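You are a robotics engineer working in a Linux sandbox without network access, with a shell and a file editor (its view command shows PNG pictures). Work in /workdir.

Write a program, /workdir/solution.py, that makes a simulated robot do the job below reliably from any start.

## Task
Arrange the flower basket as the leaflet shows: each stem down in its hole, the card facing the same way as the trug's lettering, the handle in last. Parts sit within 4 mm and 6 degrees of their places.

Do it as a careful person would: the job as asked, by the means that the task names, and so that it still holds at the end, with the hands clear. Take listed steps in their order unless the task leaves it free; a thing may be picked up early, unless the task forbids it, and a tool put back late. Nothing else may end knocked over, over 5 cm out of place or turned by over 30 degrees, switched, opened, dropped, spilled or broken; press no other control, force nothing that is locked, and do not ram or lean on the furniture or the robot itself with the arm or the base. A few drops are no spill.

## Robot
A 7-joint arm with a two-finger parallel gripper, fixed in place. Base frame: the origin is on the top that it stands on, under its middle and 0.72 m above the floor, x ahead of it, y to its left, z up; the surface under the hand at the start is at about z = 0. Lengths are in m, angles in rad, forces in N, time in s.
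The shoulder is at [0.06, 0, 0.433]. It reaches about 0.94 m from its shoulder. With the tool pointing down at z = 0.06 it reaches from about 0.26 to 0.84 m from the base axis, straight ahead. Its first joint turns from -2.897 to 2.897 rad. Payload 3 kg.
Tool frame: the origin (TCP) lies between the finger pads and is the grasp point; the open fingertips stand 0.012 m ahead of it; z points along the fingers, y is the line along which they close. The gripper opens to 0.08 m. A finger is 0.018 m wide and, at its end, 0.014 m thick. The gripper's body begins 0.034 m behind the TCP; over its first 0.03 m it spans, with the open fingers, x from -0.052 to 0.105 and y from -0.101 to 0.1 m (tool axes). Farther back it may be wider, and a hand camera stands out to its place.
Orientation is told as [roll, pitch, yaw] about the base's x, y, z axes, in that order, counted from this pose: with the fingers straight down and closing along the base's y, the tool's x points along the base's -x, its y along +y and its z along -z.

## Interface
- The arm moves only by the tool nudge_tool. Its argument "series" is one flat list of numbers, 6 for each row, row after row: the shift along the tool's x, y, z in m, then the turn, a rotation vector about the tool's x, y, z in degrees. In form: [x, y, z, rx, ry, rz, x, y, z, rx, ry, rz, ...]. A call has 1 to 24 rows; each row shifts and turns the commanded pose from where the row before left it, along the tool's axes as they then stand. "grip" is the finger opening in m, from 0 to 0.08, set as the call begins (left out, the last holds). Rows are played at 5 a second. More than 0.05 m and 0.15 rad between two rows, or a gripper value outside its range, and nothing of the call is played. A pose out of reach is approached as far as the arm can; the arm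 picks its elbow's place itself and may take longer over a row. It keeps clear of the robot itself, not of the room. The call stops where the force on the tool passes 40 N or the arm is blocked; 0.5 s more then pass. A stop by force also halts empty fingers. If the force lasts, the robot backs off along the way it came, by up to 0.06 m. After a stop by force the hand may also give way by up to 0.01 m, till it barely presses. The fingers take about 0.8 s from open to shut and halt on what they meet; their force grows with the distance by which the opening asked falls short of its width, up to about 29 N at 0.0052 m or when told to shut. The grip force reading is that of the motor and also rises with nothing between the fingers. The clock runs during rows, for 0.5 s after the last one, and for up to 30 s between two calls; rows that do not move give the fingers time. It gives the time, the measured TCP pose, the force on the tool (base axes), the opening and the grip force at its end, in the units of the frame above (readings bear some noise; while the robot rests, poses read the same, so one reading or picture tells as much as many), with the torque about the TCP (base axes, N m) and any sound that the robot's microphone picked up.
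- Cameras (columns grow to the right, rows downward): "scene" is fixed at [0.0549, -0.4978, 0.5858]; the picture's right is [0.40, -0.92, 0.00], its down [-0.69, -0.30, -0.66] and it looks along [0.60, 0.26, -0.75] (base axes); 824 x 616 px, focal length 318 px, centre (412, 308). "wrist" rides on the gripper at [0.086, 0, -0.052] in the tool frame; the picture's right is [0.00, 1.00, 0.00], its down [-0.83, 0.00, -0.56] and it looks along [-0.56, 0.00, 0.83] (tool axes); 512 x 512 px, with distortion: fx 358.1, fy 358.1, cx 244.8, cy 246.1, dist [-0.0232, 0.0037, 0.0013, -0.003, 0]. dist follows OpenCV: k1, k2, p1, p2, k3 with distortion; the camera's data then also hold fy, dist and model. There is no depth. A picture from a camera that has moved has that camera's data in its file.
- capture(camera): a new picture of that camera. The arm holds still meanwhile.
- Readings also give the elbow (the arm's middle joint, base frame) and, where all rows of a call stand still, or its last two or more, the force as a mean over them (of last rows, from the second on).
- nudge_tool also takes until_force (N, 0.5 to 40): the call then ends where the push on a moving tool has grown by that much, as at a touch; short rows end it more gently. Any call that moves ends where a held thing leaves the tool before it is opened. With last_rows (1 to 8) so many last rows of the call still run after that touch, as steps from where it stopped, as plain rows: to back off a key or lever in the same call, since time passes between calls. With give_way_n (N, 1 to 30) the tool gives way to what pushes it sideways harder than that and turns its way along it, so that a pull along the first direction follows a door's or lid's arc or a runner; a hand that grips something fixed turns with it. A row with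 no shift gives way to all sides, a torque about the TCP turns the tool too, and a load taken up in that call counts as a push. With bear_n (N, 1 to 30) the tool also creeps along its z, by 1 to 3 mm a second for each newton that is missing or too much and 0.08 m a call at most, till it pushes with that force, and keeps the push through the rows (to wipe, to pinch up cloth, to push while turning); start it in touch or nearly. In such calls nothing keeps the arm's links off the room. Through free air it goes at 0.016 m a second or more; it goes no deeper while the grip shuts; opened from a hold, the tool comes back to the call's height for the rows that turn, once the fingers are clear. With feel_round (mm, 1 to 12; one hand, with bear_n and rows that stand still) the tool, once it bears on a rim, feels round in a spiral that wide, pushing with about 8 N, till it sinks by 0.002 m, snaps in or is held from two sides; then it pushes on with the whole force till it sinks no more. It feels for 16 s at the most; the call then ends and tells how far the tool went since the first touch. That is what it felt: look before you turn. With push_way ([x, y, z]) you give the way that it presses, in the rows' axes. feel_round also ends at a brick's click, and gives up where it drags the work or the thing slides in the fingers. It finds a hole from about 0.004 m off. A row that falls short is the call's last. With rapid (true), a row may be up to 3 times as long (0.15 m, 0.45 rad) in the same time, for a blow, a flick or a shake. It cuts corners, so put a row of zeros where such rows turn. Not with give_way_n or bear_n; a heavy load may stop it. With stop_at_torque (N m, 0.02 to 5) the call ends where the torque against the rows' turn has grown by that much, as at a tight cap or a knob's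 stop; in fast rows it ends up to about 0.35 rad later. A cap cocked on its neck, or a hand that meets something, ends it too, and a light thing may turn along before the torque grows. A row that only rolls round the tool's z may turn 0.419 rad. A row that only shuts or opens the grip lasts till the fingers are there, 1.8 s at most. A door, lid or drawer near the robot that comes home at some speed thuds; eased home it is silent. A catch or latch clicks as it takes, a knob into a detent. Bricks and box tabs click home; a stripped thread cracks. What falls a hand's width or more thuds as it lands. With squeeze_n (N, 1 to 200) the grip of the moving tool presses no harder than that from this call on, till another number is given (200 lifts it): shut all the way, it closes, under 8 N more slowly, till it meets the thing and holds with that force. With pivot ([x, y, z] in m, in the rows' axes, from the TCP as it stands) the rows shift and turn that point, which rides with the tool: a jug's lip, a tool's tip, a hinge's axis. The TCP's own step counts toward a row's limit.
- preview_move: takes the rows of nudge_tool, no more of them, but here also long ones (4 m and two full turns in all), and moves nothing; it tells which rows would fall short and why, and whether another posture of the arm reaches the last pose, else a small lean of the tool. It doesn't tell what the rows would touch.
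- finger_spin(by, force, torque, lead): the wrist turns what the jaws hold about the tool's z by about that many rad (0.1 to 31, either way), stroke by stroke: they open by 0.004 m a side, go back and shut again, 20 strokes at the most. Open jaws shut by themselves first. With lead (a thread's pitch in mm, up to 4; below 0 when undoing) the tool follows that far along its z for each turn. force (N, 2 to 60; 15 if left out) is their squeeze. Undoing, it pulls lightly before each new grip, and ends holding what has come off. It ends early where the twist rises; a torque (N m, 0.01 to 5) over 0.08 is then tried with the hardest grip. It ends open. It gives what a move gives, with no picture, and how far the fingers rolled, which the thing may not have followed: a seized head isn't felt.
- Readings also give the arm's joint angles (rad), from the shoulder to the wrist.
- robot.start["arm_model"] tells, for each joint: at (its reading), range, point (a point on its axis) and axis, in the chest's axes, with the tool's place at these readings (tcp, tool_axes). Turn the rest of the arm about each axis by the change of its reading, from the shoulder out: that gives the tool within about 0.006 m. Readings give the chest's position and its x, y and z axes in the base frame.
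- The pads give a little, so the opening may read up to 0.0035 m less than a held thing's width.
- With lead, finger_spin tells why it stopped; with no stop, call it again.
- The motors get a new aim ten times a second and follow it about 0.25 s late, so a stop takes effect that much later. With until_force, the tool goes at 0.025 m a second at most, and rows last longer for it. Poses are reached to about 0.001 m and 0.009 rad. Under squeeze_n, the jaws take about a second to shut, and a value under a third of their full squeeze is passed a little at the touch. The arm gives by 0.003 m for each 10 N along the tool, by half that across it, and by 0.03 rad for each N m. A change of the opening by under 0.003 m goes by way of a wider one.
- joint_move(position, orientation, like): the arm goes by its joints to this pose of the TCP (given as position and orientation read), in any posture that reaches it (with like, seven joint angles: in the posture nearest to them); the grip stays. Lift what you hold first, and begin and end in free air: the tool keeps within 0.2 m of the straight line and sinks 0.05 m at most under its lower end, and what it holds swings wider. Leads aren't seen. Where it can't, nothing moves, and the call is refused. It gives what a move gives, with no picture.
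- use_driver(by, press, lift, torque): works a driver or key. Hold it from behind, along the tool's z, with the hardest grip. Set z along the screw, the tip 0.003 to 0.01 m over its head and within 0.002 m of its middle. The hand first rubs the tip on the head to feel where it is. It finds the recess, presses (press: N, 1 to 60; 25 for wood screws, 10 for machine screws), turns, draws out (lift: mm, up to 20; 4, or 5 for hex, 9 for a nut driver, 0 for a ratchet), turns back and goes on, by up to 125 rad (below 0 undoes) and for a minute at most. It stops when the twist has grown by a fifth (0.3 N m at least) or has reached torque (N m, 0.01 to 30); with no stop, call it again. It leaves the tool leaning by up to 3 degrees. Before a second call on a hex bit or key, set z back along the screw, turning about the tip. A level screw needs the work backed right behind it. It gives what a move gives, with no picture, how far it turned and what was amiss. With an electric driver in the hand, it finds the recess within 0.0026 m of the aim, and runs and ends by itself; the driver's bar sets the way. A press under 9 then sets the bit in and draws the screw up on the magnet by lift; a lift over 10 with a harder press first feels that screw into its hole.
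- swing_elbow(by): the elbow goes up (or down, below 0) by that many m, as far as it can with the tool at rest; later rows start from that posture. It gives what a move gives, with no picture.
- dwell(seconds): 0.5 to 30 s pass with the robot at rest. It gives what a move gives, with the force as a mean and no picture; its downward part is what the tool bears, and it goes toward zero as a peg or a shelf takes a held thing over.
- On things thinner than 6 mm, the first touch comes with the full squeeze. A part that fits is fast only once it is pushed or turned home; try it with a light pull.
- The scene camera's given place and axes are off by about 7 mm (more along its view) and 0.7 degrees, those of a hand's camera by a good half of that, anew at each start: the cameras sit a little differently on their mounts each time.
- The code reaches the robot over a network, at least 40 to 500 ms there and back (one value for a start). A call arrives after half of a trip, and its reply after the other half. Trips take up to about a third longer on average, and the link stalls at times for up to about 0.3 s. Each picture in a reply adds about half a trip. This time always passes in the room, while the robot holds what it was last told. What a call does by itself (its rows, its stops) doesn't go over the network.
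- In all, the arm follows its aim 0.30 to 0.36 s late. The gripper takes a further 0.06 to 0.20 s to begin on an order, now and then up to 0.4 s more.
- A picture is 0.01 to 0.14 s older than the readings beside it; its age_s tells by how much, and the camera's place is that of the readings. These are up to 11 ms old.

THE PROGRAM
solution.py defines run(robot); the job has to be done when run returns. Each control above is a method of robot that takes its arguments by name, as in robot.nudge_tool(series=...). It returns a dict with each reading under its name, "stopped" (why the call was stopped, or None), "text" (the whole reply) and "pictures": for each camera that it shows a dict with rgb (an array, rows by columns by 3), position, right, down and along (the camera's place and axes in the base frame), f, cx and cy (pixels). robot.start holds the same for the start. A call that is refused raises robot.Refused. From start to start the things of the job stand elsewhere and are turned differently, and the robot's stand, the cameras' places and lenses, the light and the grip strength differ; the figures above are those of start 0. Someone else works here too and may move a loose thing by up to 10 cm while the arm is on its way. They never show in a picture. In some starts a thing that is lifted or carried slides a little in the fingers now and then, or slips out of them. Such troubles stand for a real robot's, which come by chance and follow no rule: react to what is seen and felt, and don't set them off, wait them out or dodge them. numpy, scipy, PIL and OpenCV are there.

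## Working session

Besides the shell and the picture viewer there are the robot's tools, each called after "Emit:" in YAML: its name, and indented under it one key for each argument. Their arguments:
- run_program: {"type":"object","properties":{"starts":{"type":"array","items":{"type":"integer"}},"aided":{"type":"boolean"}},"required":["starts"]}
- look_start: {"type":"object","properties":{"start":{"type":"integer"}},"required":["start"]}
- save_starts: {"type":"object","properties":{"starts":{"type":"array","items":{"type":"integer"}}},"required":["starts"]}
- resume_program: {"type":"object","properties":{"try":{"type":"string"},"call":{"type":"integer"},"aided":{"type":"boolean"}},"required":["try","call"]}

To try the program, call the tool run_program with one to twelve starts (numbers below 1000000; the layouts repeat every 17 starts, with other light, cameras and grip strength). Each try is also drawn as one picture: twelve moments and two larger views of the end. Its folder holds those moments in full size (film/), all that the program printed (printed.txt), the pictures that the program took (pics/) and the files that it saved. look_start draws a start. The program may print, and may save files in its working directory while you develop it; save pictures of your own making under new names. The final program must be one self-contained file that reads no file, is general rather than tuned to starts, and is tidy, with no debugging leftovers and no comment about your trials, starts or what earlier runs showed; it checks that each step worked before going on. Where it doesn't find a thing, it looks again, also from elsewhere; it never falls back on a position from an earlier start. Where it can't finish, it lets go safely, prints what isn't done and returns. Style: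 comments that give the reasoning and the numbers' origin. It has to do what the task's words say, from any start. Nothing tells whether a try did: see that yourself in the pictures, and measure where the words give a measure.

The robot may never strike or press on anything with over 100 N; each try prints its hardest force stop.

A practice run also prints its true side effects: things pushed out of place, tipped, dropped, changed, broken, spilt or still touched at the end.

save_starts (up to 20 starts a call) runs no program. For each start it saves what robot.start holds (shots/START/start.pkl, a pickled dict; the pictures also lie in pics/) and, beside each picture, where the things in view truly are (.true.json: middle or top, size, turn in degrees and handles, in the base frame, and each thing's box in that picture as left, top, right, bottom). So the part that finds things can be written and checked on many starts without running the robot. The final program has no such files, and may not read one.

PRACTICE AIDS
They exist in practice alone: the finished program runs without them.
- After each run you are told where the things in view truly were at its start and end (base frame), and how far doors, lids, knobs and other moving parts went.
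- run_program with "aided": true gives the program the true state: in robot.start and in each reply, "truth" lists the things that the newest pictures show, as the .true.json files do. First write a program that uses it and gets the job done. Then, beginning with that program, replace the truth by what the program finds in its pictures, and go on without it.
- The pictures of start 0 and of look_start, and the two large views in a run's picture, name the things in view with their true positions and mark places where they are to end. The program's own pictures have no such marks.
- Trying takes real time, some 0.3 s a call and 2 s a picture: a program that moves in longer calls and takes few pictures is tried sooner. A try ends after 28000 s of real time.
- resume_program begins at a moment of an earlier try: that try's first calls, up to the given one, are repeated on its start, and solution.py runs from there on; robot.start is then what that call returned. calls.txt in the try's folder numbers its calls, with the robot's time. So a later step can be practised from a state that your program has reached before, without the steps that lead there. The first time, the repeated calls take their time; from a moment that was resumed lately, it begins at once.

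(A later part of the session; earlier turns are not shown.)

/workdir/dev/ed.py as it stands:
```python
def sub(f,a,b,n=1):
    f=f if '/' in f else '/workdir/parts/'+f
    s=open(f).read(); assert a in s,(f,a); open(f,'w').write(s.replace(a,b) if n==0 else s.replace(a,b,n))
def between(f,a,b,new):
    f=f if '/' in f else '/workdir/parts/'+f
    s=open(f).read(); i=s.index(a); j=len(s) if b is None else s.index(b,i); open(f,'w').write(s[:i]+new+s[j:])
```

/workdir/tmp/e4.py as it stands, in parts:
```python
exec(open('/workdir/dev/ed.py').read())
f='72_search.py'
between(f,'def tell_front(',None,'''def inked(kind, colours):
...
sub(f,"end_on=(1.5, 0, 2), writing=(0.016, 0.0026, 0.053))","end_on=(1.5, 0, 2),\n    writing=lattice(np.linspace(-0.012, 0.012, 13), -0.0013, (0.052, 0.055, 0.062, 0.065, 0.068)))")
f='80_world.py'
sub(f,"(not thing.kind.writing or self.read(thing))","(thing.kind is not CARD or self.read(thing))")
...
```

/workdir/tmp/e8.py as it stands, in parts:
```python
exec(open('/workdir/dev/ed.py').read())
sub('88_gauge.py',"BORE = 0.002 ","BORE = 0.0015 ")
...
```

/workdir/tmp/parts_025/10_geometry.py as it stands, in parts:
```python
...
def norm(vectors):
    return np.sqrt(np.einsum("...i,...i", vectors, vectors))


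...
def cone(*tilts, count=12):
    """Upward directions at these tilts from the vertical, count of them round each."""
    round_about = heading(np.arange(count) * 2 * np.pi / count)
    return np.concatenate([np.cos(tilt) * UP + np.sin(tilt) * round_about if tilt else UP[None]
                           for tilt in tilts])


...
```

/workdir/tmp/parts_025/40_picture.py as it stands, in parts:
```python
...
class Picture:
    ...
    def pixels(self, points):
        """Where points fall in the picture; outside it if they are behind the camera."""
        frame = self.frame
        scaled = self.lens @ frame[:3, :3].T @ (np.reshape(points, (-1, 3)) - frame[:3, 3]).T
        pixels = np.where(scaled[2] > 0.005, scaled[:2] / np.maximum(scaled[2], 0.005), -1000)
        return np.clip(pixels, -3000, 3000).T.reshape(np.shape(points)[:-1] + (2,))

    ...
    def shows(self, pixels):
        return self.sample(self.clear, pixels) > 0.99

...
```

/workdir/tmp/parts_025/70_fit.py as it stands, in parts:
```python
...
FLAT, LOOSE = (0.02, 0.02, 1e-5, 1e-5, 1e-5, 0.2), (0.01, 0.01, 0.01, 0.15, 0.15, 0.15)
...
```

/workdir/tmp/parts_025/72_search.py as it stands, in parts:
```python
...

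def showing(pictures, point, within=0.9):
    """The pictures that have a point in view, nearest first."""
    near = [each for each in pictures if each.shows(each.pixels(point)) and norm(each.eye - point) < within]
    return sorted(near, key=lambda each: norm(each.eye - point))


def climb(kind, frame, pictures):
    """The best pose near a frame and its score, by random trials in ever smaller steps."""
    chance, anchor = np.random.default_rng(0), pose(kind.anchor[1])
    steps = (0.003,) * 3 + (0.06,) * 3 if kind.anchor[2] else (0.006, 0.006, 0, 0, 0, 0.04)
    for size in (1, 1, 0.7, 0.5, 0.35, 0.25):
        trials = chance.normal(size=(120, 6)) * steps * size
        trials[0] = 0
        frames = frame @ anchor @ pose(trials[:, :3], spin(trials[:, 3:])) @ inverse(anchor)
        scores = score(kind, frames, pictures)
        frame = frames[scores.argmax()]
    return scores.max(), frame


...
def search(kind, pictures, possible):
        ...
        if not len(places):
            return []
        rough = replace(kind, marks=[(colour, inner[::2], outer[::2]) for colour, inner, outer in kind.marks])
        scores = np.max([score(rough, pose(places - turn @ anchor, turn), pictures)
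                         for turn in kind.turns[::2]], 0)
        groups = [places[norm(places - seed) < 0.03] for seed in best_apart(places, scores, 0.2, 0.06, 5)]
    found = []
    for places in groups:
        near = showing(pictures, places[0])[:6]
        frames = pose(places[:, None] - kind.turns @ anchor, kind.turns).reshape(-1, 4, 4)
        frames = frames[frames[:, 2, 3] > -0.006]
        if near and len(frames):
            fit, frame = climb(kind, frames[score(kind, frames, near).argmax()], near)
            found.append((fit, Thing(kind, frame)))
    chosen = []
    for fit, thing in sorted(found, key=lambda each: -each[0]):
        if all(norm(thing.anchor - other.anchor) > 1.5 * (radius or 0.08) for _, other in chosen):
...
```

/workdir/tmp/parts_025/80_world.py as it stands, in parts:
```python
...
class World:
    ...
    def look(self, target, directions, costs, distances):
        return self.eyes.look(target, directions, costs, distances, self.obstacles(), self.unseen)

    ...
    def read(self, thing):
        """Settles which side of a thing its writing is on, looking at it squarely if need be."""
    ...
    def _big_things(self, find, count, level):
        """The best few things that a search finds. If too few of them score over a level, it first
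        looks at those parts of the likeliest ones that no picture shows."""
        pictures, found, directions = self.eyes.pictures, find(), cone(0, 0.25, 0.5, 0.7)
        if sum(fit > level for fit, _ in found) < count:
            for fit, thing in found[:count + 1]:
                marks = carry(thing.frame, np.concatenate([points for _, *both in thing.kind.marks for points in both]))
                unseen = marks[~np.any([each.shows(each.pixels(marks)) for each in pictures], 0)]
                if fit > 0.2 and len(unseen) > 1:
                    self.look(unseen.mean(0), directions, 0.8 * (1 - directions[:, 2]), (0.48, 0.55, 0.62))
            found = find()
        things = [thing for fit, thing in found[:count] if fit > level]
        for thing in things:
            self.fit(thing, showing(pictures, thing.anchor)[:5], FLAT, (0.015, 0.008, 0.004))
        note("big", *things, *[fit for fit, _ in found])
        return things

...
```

View /workdir/tmp/a.png

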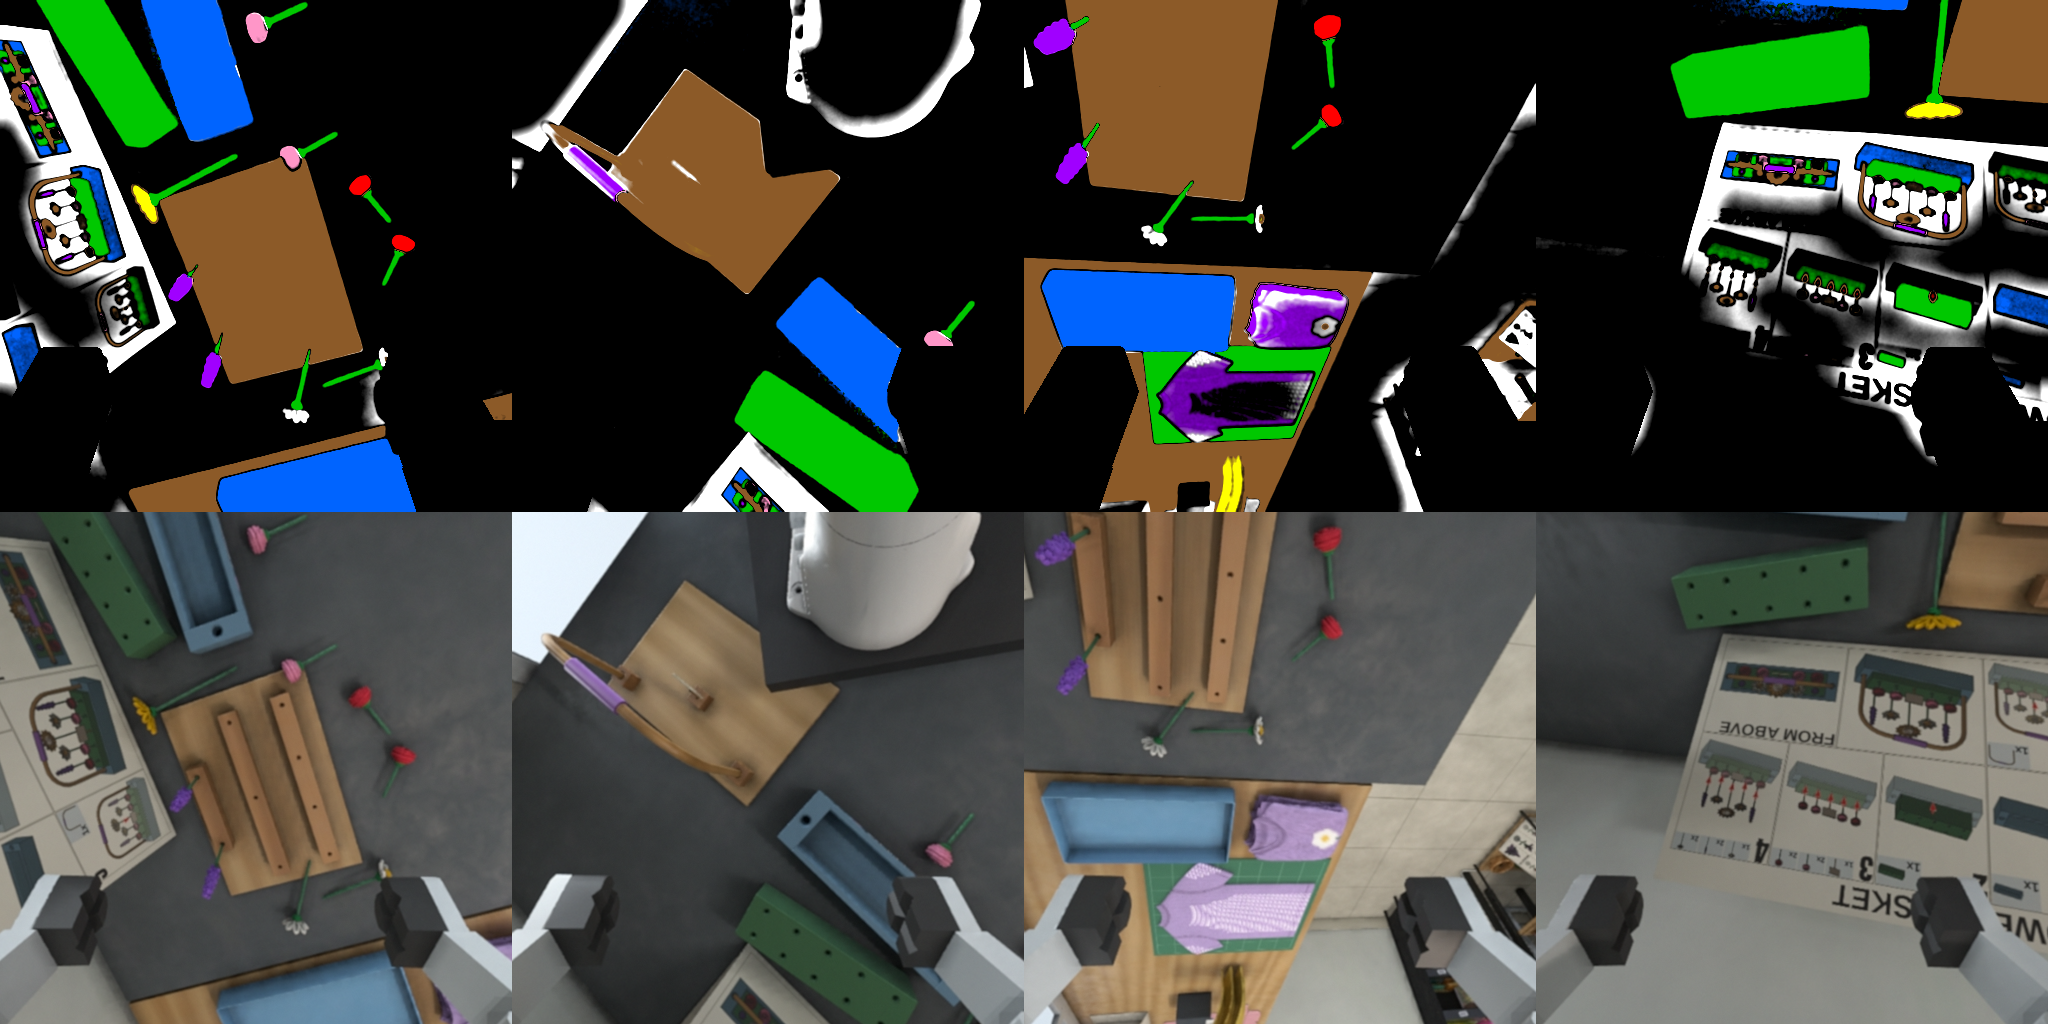

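```bash
cd /workdir; export OMP_NUM_THREADS=1; cat > tmp/e.py <<'E'
exec(open('/workdir/dev/ed.py').read())
between('72_search.py','def showing(','def climb(','''def showing(pictures, points, within=0.9):
    """The pictures that have a point, or any of several, in view: nearest first."""
    middle = np.reshape(points, (-1, 3)).mean(0)
    near = [each for each in pictures if each.shows(each.pixels(points)).any() and norm(each.eye - middle) < within]
    return sorted(near, key=lambda each: norm(each.eye - middle))


''')
sub('72_search.py','near = showing(pictures, places[0])[:6]','near = showing(pictures, places[0] if radius else places[0] + 0.1 * cone(np.pi / 2))[:6]')
sub('80_world.py','''        looks at those parts of the likeliest ones that no picture shows."""''','''        looks at those of the likeliest ones that no picture shows whole."""''')
sub('80_world.py','''                unseen = marks[~np.any([each.shows(each.pixels(marks)) for each in pictures], 0)]
                if fit > 0.2 and len(unseen) > 1:
                    self.look(unseen.mean(0), directions, 0.8 * (1 - directions[:, 2]), (0.48, 0.55, 0.62))
''','''                if fit > 0.2 and max(each.shows(each.pixels(marks)).mean() for each in pictures) < 0.95:
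                    self.look(thing.anchor, directions, 0.8 * (1 - directions[:, 2]), (0.48, 0.55, 0.62))
''')
sub('80_world.py','showing(pictures, thing.anchor)[:5], FLAT','showing(pictures, thing.points)[:6], FLAT')
E
python3 tmp/e.py; grep -n "def cone" -A8 parts/10_geometry.py; python3 tmp/h1.py;  dev/lg.sh 025_start77 175 | grep -v "rows \[\|went \[\|POSTURE\|follow\|big <\|sweep\|guesses\|settle" | tail -70
```

```text
41:def cone(*tilts, count=12):
42-    """Upward directions at these tilts from the vertical, count of them round each."""
43-    round_about = heading(np.arange(count) * 2 * np.pi / count)
44-    return np.concatenate([np.cos(tilt) * UP + np.sin(tilt) * round_about if tilt else UP[None]
45-                           for tilt in tilts])
46-
47-
48-def spin(vectors):
49-    """The rotation matrices of rotation vectors."""
[1.0299 1.     1.    ]
0.8848651879385367 [ 0.3847 -0.0437  0.    ] 37.787787207137555
0.5611360886558576 [0.9623 0.4217 0.    ] 133.88990425227854
0.4768112431208295 [0.9606 0.2976 0.    ] 36.25841446471396
0.8818620831639898
[237|621|109] stop row 9: touchs [0.2, 0.1, 0.2]
[237|621|109] reached <card [0.287 0.165 0.005] err[ 0.2 -0.9 1.2] dtilt-0 dyaw0.3> [ 0.7 -0. 2.1] [0.2 0.1 0.2]
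[238|623|109] no grip 0
[240|627|109] MISHAP the fingers did not get the card
[245|637|109] stays <trug [0.374 0.046 0.025] err[0.6 0.3 0. ] dtilt0 dyaw0.2> 2 0.806 0.977 0.000161
[245|637|109] stays <brick [0.374 0.045 0.041] err[ 0.1 0.3 -0. ] dtilt0 dyaw0.2> 2 0.892 0.688 0.000407
[256|663|111] front <card [0.298 0.162 0.006] err[0.2 0.5 2.3] dtilt-2 dyaw-179.5> -3
[256|663|111] PLAN card in hole 3 of the front row 1.93 <card [0.298 0.162 0.006] err[0.2 0.5 2.3] dtilt-2 dyaw0.5> -75/w40/z63/o54
[259|672|112] stays <card [0.298 0.162 0.006] err[0.4 0.7 2.2] dtilt-2 dyaw1.2> 1 0.592 1 0.000651
[262|681|112] stop row 12: touch [0.2, 0.0, 0.8]
[262|681|112] reached <card [0.298 0.162 0.006] err[0.4 0.7 2.2] dtilt-2 dyaw1.2> [1.9 0.1 4.3] [0.2 0. 0.8]
[263|682|112] no grip 0
[265|687|112] MISHAP the fingers did not get the card
[270|696|112] stays <trug [0.374 0.046 0.025] err[0.7 0.1 0. ] dtilt0 dyaw0.2> 2 0.882 1 0.000276
[270|696|112] stays <brick [0.374 0.045 0.041] err[0.2 0.5 0. ] dtilt0 dyaw0.4> 2 0.693 0.517 0.000704
[283|731|115] front <card [0.308 0.156 0.005] err[ 0.2 -0. 1. ] dtilt-8 dyaw179.7> -4
[283|731|115] PLAN card in hole 3 of the front row inf None None
[283|731|115] PLAN card in hole 3 of the front row inf None None
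[283|731|115] PLAN card in its block inf None None
[283|731|115] PLAN card in its block inf None None
[283|731|116] MISHAP the card is out of the hand's reach
[288|739|116] stays <trug [0.374 0.046 0.025] err[1.1 0.1 0. ] dtilt0 dyaw0.2> 2 0.987 0.864 0.000404
[288|739|116] stays <brick [0.374 0.045 0.041] err[0.4 0.3 0. ] dtilt0 dyaw0.2> 2 0.963 0.542 0.000435
[288|739|116] stays <pink rose [0.509 0.268 0.044] err[0.6 0.1 0.2] dtilt-0> 2 0.886 1 0.00043
[288|739|116] stays <card [0.308 0.156 0.005] err[0.3 0.1 0.9] dtilt-8 dyaw0.1> 2 0.965 1 0.000309
[288|739|116] PLAN card in hole 3 of the front row inf None None
[288|739|116] PLAN card in hole 3 of the front row inf None None
[288|739|116] PLAN card in its block inf None None
[288|739|116] PLAN card in its block inf None None
[288|739|117] MISHAP the card is out of the hand's reach
[292|744|117] stays <trug [0.374 0.046 0.025] err[1.1 0.1 0. ] dtilt0 dyaw0.2> 2 0.987 0.861 3.03e-05
[292|744|117] stays <brick [0.374 0.045 0.041] err[0.4 0.2 0. ] dtilt0 dyaw0.1> 2 0.969 0.542 0.000151
[292|744|117] stays <pink rose [0.509 0.268 0.044] err[0.7 0. 0.2] dtilt-0> 2 0.875 1 0.000272
[292|744|117] stays <card [0.308 0.156 0.005] err[0.2 0.1 0.9] dtilt-8 dyaw0.4> 2 0.96 1 0.000398
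[292|744|117] PLAN card in hole 3 of the front row inf None None
[292|744|117] PLAN card in hole 3 of the front row inf None None
[292|744|117] PLAN card in its block inf None None
[292|744|117] PLAN card in its block inf None None
[292|744|118] MISHAP the card is out of the hand's reach
[296|750|118] stays <trug [0.374 0.046 0.025] err[1.1 0.1 0. ] dtilt0 dyaw0.2> 2 0.987 0.864 0.000163
[296|750|118] stays <brick [0.374 0.045 0.041] err[0.4 0.2 0. ] dtilt0 dyaw0.2> 2 0.975 0.542 7.13e-05
[296|750|118] stays <pink rose [0.509 0.268 0.044] err[0.8 0.1 0.2] dtilt-0> 2 0.88 1 0.000135
[296|750|118] stays <card [0.308 0.156 0.005] err[0.1 0.2 0.8] dtilt-8 dyaw0.6> 2 0.95 1 0.000279
[296|750|118] PLAN card in hole 3 of the front row inf None None
[296|750|118] PLAN card in hole 3 of the front row inf None None
[296|750|118] PLAN card in its block inf None None
[296|750|118] PLAN card in its block inf None None
[296|750|118] MISHAP the card is out of the hand's reach
[300|756|119] stays <trug [0.374 0.046 0.025] err[1. 0.2 0. ] dtilt0 dyaw0.2> 2 0.987 0.863 9.59e-05
[300|756|119] stays <brick [0.374 0.045 0.041] err[0.4 0.2 0. ] dtilt0 dyaw0.2> 2 0.968 0.539 0.000112
[300|756|119] stays <pink rose [0.509 0.268 0.044] err[ 0.8 -0. 0.2] dtilt-0> 2 0.916 1 0.00011
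[300|756|119] stays <card [0.308 0.156 0.005] err[0.1 0.1 0.8] dtilt-8 dyaw0.8> 2 0.955 1 0.000178
[300|756|119] PLAN card in hole 3 of the front row inf None None
[300|756|119] PLAN card in hole 3 of the front row inf None None
[300|756|119] PLAN card in its block inf None None
[300|756|119] PLAN card in its block inf None None
[300|756|119] MISHAP the card is out of the hand's reach
[306|763|120] stays <trug [0.374 0.046 0.025] err[1.2 0.1 0. ] dtilt0 dyaw0.2> 2 0.993 0.86 0.000331
[306|763|120] stays <brick [0.375 0.045 0.041] err[0.7 0.3 0. ] dtilt0 dyaw0.1> 2 0.955 0.498 0.000253
[306|763|120] stays <pink rose [0.509 0.268 0.044] err[0.9 0. 0.1] dtilt-0> 3 0.935 1 8.81e-05
[306|763|120] stays <card [0.308 0.156 0.005] err[0.3 0.1 0.7] dtilt-8 dyaw0.6> 3 0.953 1 0.00034
[306|763|120] Traceback (most recent call last):
 File "solution.py", line 2921, in run
 job.build()
 ~~~~~~~~~^^
 File "solution.py", line 2815, in build
 raise Trouble("a step failed too often")
<run_path>.Trouble: a step failed too often

[306|763|120] cpu 120
```

```bash
cd /workdir; cat parts/85_plan.py
```

```text
# ---------------------------------------------------------------------------------------------
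# Holds: the ways in which the fingers can take each kind of thing.
# ---------------------------------------------------------------------------------------------

# In the thing's frame: the tool, and the point that is gripped. Then the width between the shut
# fingers, the opening to come with, and a cost for how much less sure this hold is than the
# best. A rough hold serves only to move a thing aside. Last, the squeeze to take it with.
Hold = namedtuple("Hold", "tool point width opening cost rough squeeze", defaults=(FULL,))


def backed(tools, by):
    return tools @ pose((0, 0, -by))


def hold_at(point, width, opening, cost, lean=0, roll=0, turn=0, depth=0.0, rough=False):
    """A hold on a point that lies depth ahead of the TCP. From above and closing along y, the
    tool is turned about z, rolled about x and then leans about its own y (degrees); a positive
    lean lowers the camera. The pads end 12 mm ahead of the TCP, so depth costs more and more."""
    turn, roll, lean = np.radians((turn, roll, lean))
    rotation = spin(turn * UP) @ spin((roll, 0, 0)) @ spin((0, -lean, 0)) @ TOOL_DOWN
    return Hold(backed(pose(point, rotation), depth), np.array(point, float), width, opening,
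                cost + 8000 * depth ** 2, rough)


def flower_holds(kind, stems, tips):
    """Across the head; across the stem at some heights, and roughly at some near the tip; and,
    where the hand only fits along the stem, on the head's rim with the last 12 mm of the fingers."""
    low, high, radius = kind.drum
    head, holds = (0, 0, (low + high) / 2), []
    for lean, side in itertools.product((0, 20, 35, 45, 55, 65, 75, 90, 105, 120, 135), (1, -1)):
        holds += [hold_at(head, 2 * radius, 2 * radius + spare, 0.004 * lean + 35 * (0.016 - spare),
                          side * lean, depth=depth, rough=lean > 90)
                  for depth in (0, 0.004, 0.008, 0.011)[:3 + (kind is LAVENDER)] for spare in (0.016, 0.008)]
        holds += [hold_at((0, 0, z), 2 * STEM, opening, 0.2 + 0.004 * lean + 35 * (0.02 - opening),
                          side * lean, depth=depth, rough=lean > 105 or z in tips)
                  for z in (stems + tips) * (lean > 50) for depth in (0.003, 0.008) for opening in (0.02, 0.012)]
    # On a rose's small rim the fingers meet the calyx too, and a hard squeeze would pop it out.
    low, cost, squeeze = (low - 0.008, 2.6, 2 * GENTLE) if kind in ROSES else (low, 1.6, FULL)
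    return holds + [hold_at((0, 0, (low + high) / 2), high - low, high - low + spare,
                            cost - 8000 * radius ** 2 + 35 * (0.016 - spare),
                            roll=roll, depth=radius, rough=True)._replace(squeeze=squeeze)
                    for roll in (90, -90) for spare in (0.016, 0.008) if kind is not LAVENDER]


def brick_holds():
    """Across its top edge, as the trug's sides come up to 20 mm under that; roughly, farther down."""
    return [hold_at((x, 0, z), 0.054, opening, 12 * abs(x) + 0.01 * abs(lean) + 30 * (OPEN - opening),
                    lean, depth=depth, rough=z < 0.05)
            for x in (0, -0.025, 0.025, -0.05, 0.05, -0.07, 0.07) for z, depth in ((0.054, 0), (0.054, 0.007), (0.046, 0))
            for lean in (0, -12, 12, -24, 24, -36, 36, -50, 50) for opening in (OPEN, 0.066)]


def card_holds():
    """By its edges or by its faces."""
    return [hold_at((0, -0.0013, 0.066), width, width + 0.018, cost + 0.004 * abs(lean), side * lean,
                    turn=turn + half, depth=depth)
            for width, turn, cost in ((0.04, 90, 0), (0.0026, 0, 0.3)) for half in (0, 180)
            for lean in (0, 9, 16, 25, 35, 45, 60, 75) for side in (1, -1) for depth in (0, 0.006, 0.011)]


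def handle_holds():
    """On its wrap, which has eight flats: between two of them it would turn in the fingers."""
    return [hold_at((0, 0, BAR_Z), 2 * WRAP, 0.04, 0.004 * abs(roll) + 0.01 * abs(lean), lean, roll, depth=depth)
            for roll in (0, -45, 45, -90, 90) for lean in (0, -15, 15, -30, 30, -45, 45) for depth in (0, 0.004, 0.008)]


def self_clear(kind, holds):
    """The holds in which only the pads touch the thing."""
    itself = Obstacles([kind.shape])
    return [hold for hold in holds if itself.hand_gap(hold.tool[None], hand_boxes(hold.opening), 0.001) > -0.001]


HOLDS = {kind: self_clear(kind, holds) for kind, holds in {
    **{rose: flower_holds(rose, (0.034,), (0.014,)) for rose in ROSES},
    DAISY: flower_holds(DAISY, (0.05, 0.072), (0.03,)),
    SUNFLOWER: flower_holds(SUNFLOWER, (0.07, 0.1), (0.04,)), LAVENDER: flower_holds(LAVENDER, (0.07,), ()),
    BRICK: brick_holds(), CARD: card_holds(), HANDLE: handle_holds()}.items()}
# A card that lies flat is too thin to aim at: the fingers stop over its edges and feel for the table.
OVER_FLAT_CARD = [hold_at((0, -0.0013, 0.063), 0.04, 0.054, 0.03 * (90 - lean) - 6000 * depth ** 2, side * lean,
                          turn=turn, depth=depth)
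                  for turn in (90, 270) for lean in (90, 75) for side in (1, -1) for depth in (0.014, 0.017)]


def lies_flat(thing):
    return thing.kind is CARD and abs(thing.frame[2, 1]) > 0.95


def unseen_tip(hold):
    """A cost for holds in which the camera cannot check the tip that is to find a hole: it sees
    from 0 to 69 degrees off the tool's z, and the head hides what lies behind it."""
    eye = carry(hold.tool, (0.086, 0, -0.052))
    x, _, z = -eye @ hold.tool[:3, :3]
    return 0.7 * (not 0.03 < np.arctan2(-x, z) < 1.15 or norm(eye[:2]) < 0.25 * eye[2])


# ---------------------------------------------------------------------------------------------
# Planning: choosing a hold with which a thing can be both picked up and set where it is to go.
# ---------------------------------------------------------------------------------------------

# The tool's poses before, at and after a pick or a setting down, and the posture at the first.
Move = namedtuple("Move", "cost joints stops")
BACK_OFF, HOVER, RELEASE = 0.06, 0.052, 0.009
ROOMY = 0.005  # a gap that costs nothing


def twins(kind, frame):
    """The frames that stand for the same pose of a thing. A flower's begin with y level."""
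    if kind in FLOWERS:
        level, third = across(frame[:3, 2])
        return pose(frame[:3, 3], np.column_stack([-third, level, frame[:3, 2]]) @ yaws(15))
    return frame @ pose(rotation=yaws(360 if kind is CARD else 180))


def narrowest(ways, openings, obstacles, least=0.0):
    """The hand's narrowest gap along each of some ways, up to ROOMY. Once it is under least, the
    rest of a way is left out."""
    gaps, openings = np.full(len(ways[0]), ROOMY), np.broadcast_to(openings, len(ways[0]))
    for opening, way in itertools.product(np.unique(openings), ways):
        left = (gaps > least) & (openings == opening)
        if left.any():
            gaps[left] = np.minimum(gaps[left], obstacles.hand_gap(way[left], hand_boxes(opening), ROOMY))
    return gaps


def tightness(gaps):
    return np.where(gaps > 0, 100 * (ROOMY - gaps), np.inf)


def workable(tools, least=0.0):
    """A quick first test: the shut hand is over the table, the fingers point no more than 20
    degrees upward, and the wrist, 0.21 m behind them, is within the arm's 0.8 m."""
    middles, halves, room = hand_boxes(0.01)
    lowest = tools[:, 2, :3] @ middles.T - np.abs(tools[:, 2, :3]) @ halves.T - room
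    return (tools[:, 2, 3] + lowest.min(1) > least) & (tools[:, 2, 2] < 0.35) \
        & (norm(carry(tools, (0, 0, -0.21)) - (0.06, 0, 0.433)) < 0.795)


def moves(arm, tools, costs, stops_of, obstacles, most):
    """Yields the index and the Move of poses that the arm can work at, the cheaper ones first.
    For an index, stops_of gives the stops with the arm as it is on coming and on going, or None."""
    order = cheapest(costs)[:most]
    for first in range(0, len(order), 40):
        batch = order[first:first + 40]
        joints, strain = arm.reachable(tools[batch], obstacles, effort=0.02)
        for best in cheapest(costs[batch] + strain)[:20]:
            stops, coming, going = stops_of(batch[best])
            if stops is None:
                continue
            before = arm.follows(joints[best], stops[1::-1], obstacles)
            after = None if before is None else arm.follows(before, stops, obstacles)
            if after is not None and any(coming.exits(before, stops[0], obstacles)) \
                    and any(going.exits(after, stops[2], obstacles)):
                yield batch[best], Move(costs[batch[best]] + strain[best], before, stops)


def turned(point, axis, angles):
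    """The motions that turn things about a line."""
    return pose(point, spin(np.multiply.outer(angles, axis))) @ pose(-point)


def grips(thing, rough):
    """Pairs of a hold and the tool's pose for it on a thing where it is, with or without the rough
    ones. Fingers may also come askew, by up to 45 degrees and with a wider opening, at the card's
    faces or, roughly, at a flower that lies. They swing a thin thing into line as they shut. By
    its edges they may tip the card over the 4 degrees of play in its hole, for 2 cm more reach,
    and the brick by 15 degrees, which takes the hand's body past the handle wherever the brick is."""
    frames, found, is_flower = twins(thing.kind, thing.frame), [], thing.kind in FLOWERS
    for hold in OVER_FLAT_CARD if lies_flat(thing) else HOLDS[thing.kind]:
        if hold.rough and not rough:
            continue
        point, thin = carry(thing.frame, hold.point), hold.width < 0.015
        askew = rough and not thing.upright and hold.opening - hold.width < 0.01 if is_flower \
            else thing.kind is CARD and thin
        for angle in (0, 0.38, -0.38, 0.76, -0.76)[:5 if askew else 1]:
            wider = (0.022 if hold.width < 0.025 else 0.008) * np.tan(abs(angle))
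            own = hold._replace(opening=round(hold.opening + wider, 3), cost=hold.cost + 1.5 * abs(angle))
            tools = turned(point, UP, angle) @ frames @ hold.tool
            for frame, tool in zip(*(each[workable(tools, -0.004)] for each in (frames, tools))):
                found.append((own if thin or not angle else own._replace(tool=inverse(frame) @ tool, rough=True), tool))
        if thing.kind is CARD and thing.upright and not thin:
            tools = turned(thing.frame[:3, 3] + HOLE_DEPTH / 2 * UP, thing.frame[:3, 1], (-0.07, 0.07)) @ thing.frame @ hold.tool
            found += [(hold._replace(cost=hold.cost + 1, squeeze=GENTLE), tool) for tool in tools[workable(tools)]]
        if thing.kind is BRICK and hold.rough:
            tools = shifted(turned(point, thing.frame[:3, 0], (-0.26, 0.26)), 0.005 * UP)[:, None] @ frames @ hold.tool
            found += [(hold._replace(cost=hold.cost + 1, squeeze=2 * GENTLE), tool) for tool in tools.reshape(-1, 4, 4)]
    return found


def varied(thing, pairs, obstacles):
    """For a thing in a tight corner: holds that lie between the listed ones, by small random
    changes to those that come nearest to fitting."""
    chance, found = np.random.default_rng(0), []
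    tools, openings = np.array([tool for _, tool in pairs]), [hold.opening for hold, _ in pairs]
    gaps = narrowest([tools], openings, obstacles, -1)
    for index in np.argsort([0.003 * hold.cost for hold, _ in pairs] - gaps)[:60]:
        hold, tool = pairs[index]
        is_flower, point = thing.kind in FLOWERS, carry(thing.frame, hold.point)
        for lean, roll, swing, side, depth in chance.uniform(-1, 1, (40, 5)):
            change = turned(carry(inverse(hold.tool), hold.point), (0, 1, 0), 0.13 * lean) \
                @ pose((0.005 * side, 0, 0.002 * depth))
            swung = turned(point, UP, 0.15 * swing * is_flower) \
                @ turned(point, thing.frame[:3, 2], 0.13 * roll * is_flower)
            found.append((hold._replace(tool=hold.tool @ change, cost=hold.cost + 0.2), swung @ tool @ change))
    return found


def approaches(thing, tools, openings, obstacles):
    """For each pose the direction that the open hand best comes from, and a cost. That is along
    the fingers if it can be; their gap is a slot, so it may also be aslant."""
    itself, costs, comes = Obstacles([thing.shape()]), np.full(len(tools), np.inf), np.zeros((len(tools), 3))
    own = np.flatnonzero(workable(tools))
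    own = own[narrowest([tools[own]], openings[own], obstacles) > 0]
    for direction in -np.concatenate([cone(0), cone(0.5, count=8), cone(1.1, count=2)]):
        slant = 0.5 * np.arccos(-direction[2])
        left = own[costs[own] > slant + 0.3]
        come = tools[left, :3, :3] @ direction
        ways = [shifted(tools[left], by * come) for by in (BACK_OFF, 0.021, 0, 0.007, 0.04, 0.014, 0.029)]
        cost = tightness(narrowest(ways, openings[left], obstacles)) + slant
        clear = np.flatnonzero(cost < costs[left])
        clear = clear[narrowest([way[clear] for way in ways], openings[left[clear]], itself, -0.001) > -0.001]
        costs[left[clear]], comes[left[clear]] = cost[clear], come[clear]
    return comes, costs


def picks(arm, thing, pairs, obstacles, extra=lambda hold: 0):
    """Yields holds with the Move that picks a thing up in them; extra gives each a further cost."""
    holds, tools = [hold for hold, _ in pairs], np.reshape([tool for _, tool in pairs], (-1, 4, 4))
    comes, costs = approaches(thing, tools, np.array([hold.opening for hold in holds]), obstacles)
    costs += 1.5 * np.abs(tools[:, 2, 1]) * (not thing.upright)  # best with both fingers equally low
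    for index in np.flatnonzero(np.isfinite(costs)):
        costs[index] += holds[index].cost + extra(holds[index])
    touching = min(obstacles.load_gap(thing.frame[None], thing.balls(thing.frame))[0], 0)

    def stops_of(index):
        """What stands in a hole leaves straight up, by 5 mm more than the hole is deep; anything
        else may also leave as the hand came. It may not run into more than it touches now."""
        tool, hold = tools[index], holds[index]
        load = Thing(thing.kind, inverse(hold.tool)).balls(np.eye(4))
        in_hole = thing.upright and thing.kind is not BRICK
        for leave in [0.033 * UP] if in_hole else [0.04 * UP, BACK_OFF * comes[index]]:
            way = shifted(tool, np.linspace(0, 1, 5)[:, None] * leave)
            if leave[2] > 0.01 and obstacles.hand_gap(way, hand_boxes(hold.width)).min() > 0 \
                    and obstacles.load_gap(way, load).min() > touching - 0.003:
                return ([shifted(tool, BACK_OFF * comes[index]), tool, way[-1]],
                        arm.holding(hold.opening, NO_BALLS), arm.holding(hold.width, load))
        return None, None, None

    for index, move in moves(arm, tools, costs, stops_of, obstacles, 480):
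        yield holds[index], move


def setting(goals, grasp, width, obstacles):
    """The tool's poses that bring a thing held at grasp to each of some goals, and their costs."""
    tools = goals @ grasp
    costs, own = np.full(len(tools), np.inf), workable(tools)
    if width < 0.005:  # a head that drops on fingers that held its stem is dragged along by them
        own &= (goals[:, 2, 2] < 0.7) | (goals[:, 2, 3] < goals[:, 2, 3].min(initial=1) + 0.001)
    ways = [backed(tools[own], by) for by in (0, 0.015, 0.04)] + [shifted(tools[own], up * UP) for up in (0.02, HOVER)]
    costs[own] = tightness(narrowest(ways, min(width + RELEASE, OPEN), obstacles))
    return tools, costs


def best_setting(arm, kind, goals, costs, grasp, width, obstacles):
    """The Move that sets a thing held at grasp at the best of some goals, or None."""
    tools, tight = setting(goals, grasp, width, obstacles)
    arms = arm.holding(width, Thing(kind, np.eye(4)).balls(grasp)), arm.holding(width + RELEASE, NO_BALLS)

    def stops_of(index):
        return [shifted(tools[index], HOVER * UP), tools[index], backed(tools[index], 0.04)], *arms

    return next((move for _, move in moves(arm, tools, costs + tight, stops_of, obstacles, 120)), None)


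def best_transfer(arm, thing, pairs, goals, costs, obstacles, extra):
    """The cost, the hold and the pick that serve best to bring a thing to one of some goals, or
    None. Of the first three holds that work at both ends it takes the cheapest."""
    rough, settings, found = {}, {}, []

    def at_goal(hold):
        key = hold.tool.tobytes()
        if key not in rough:
            rough[key] = (costs + setting(goals, hold.tool, hold.width, obstacles)[1]).min()
        return rough[key] + extra(hold)

    for hold, pick in itertools.islice(picks(arm, thing, pairs, obstacles, at_goal), 40):
        key = hold.tool.tobytes()
        if key not in settings:
            settings[key] = best_setting(arm, thing.kind, goals, costs, hold.tool, hold.width, obstacles)
            if settings[key]:
                found.append((pick.cost - rough[key] + settings[key].cost, hold, pick))
        if len(found) > 2 or found and pick.cost > found[0][0] + 0.3:
            break
    return min(found, key=lambda each: each[0], default=None)
```

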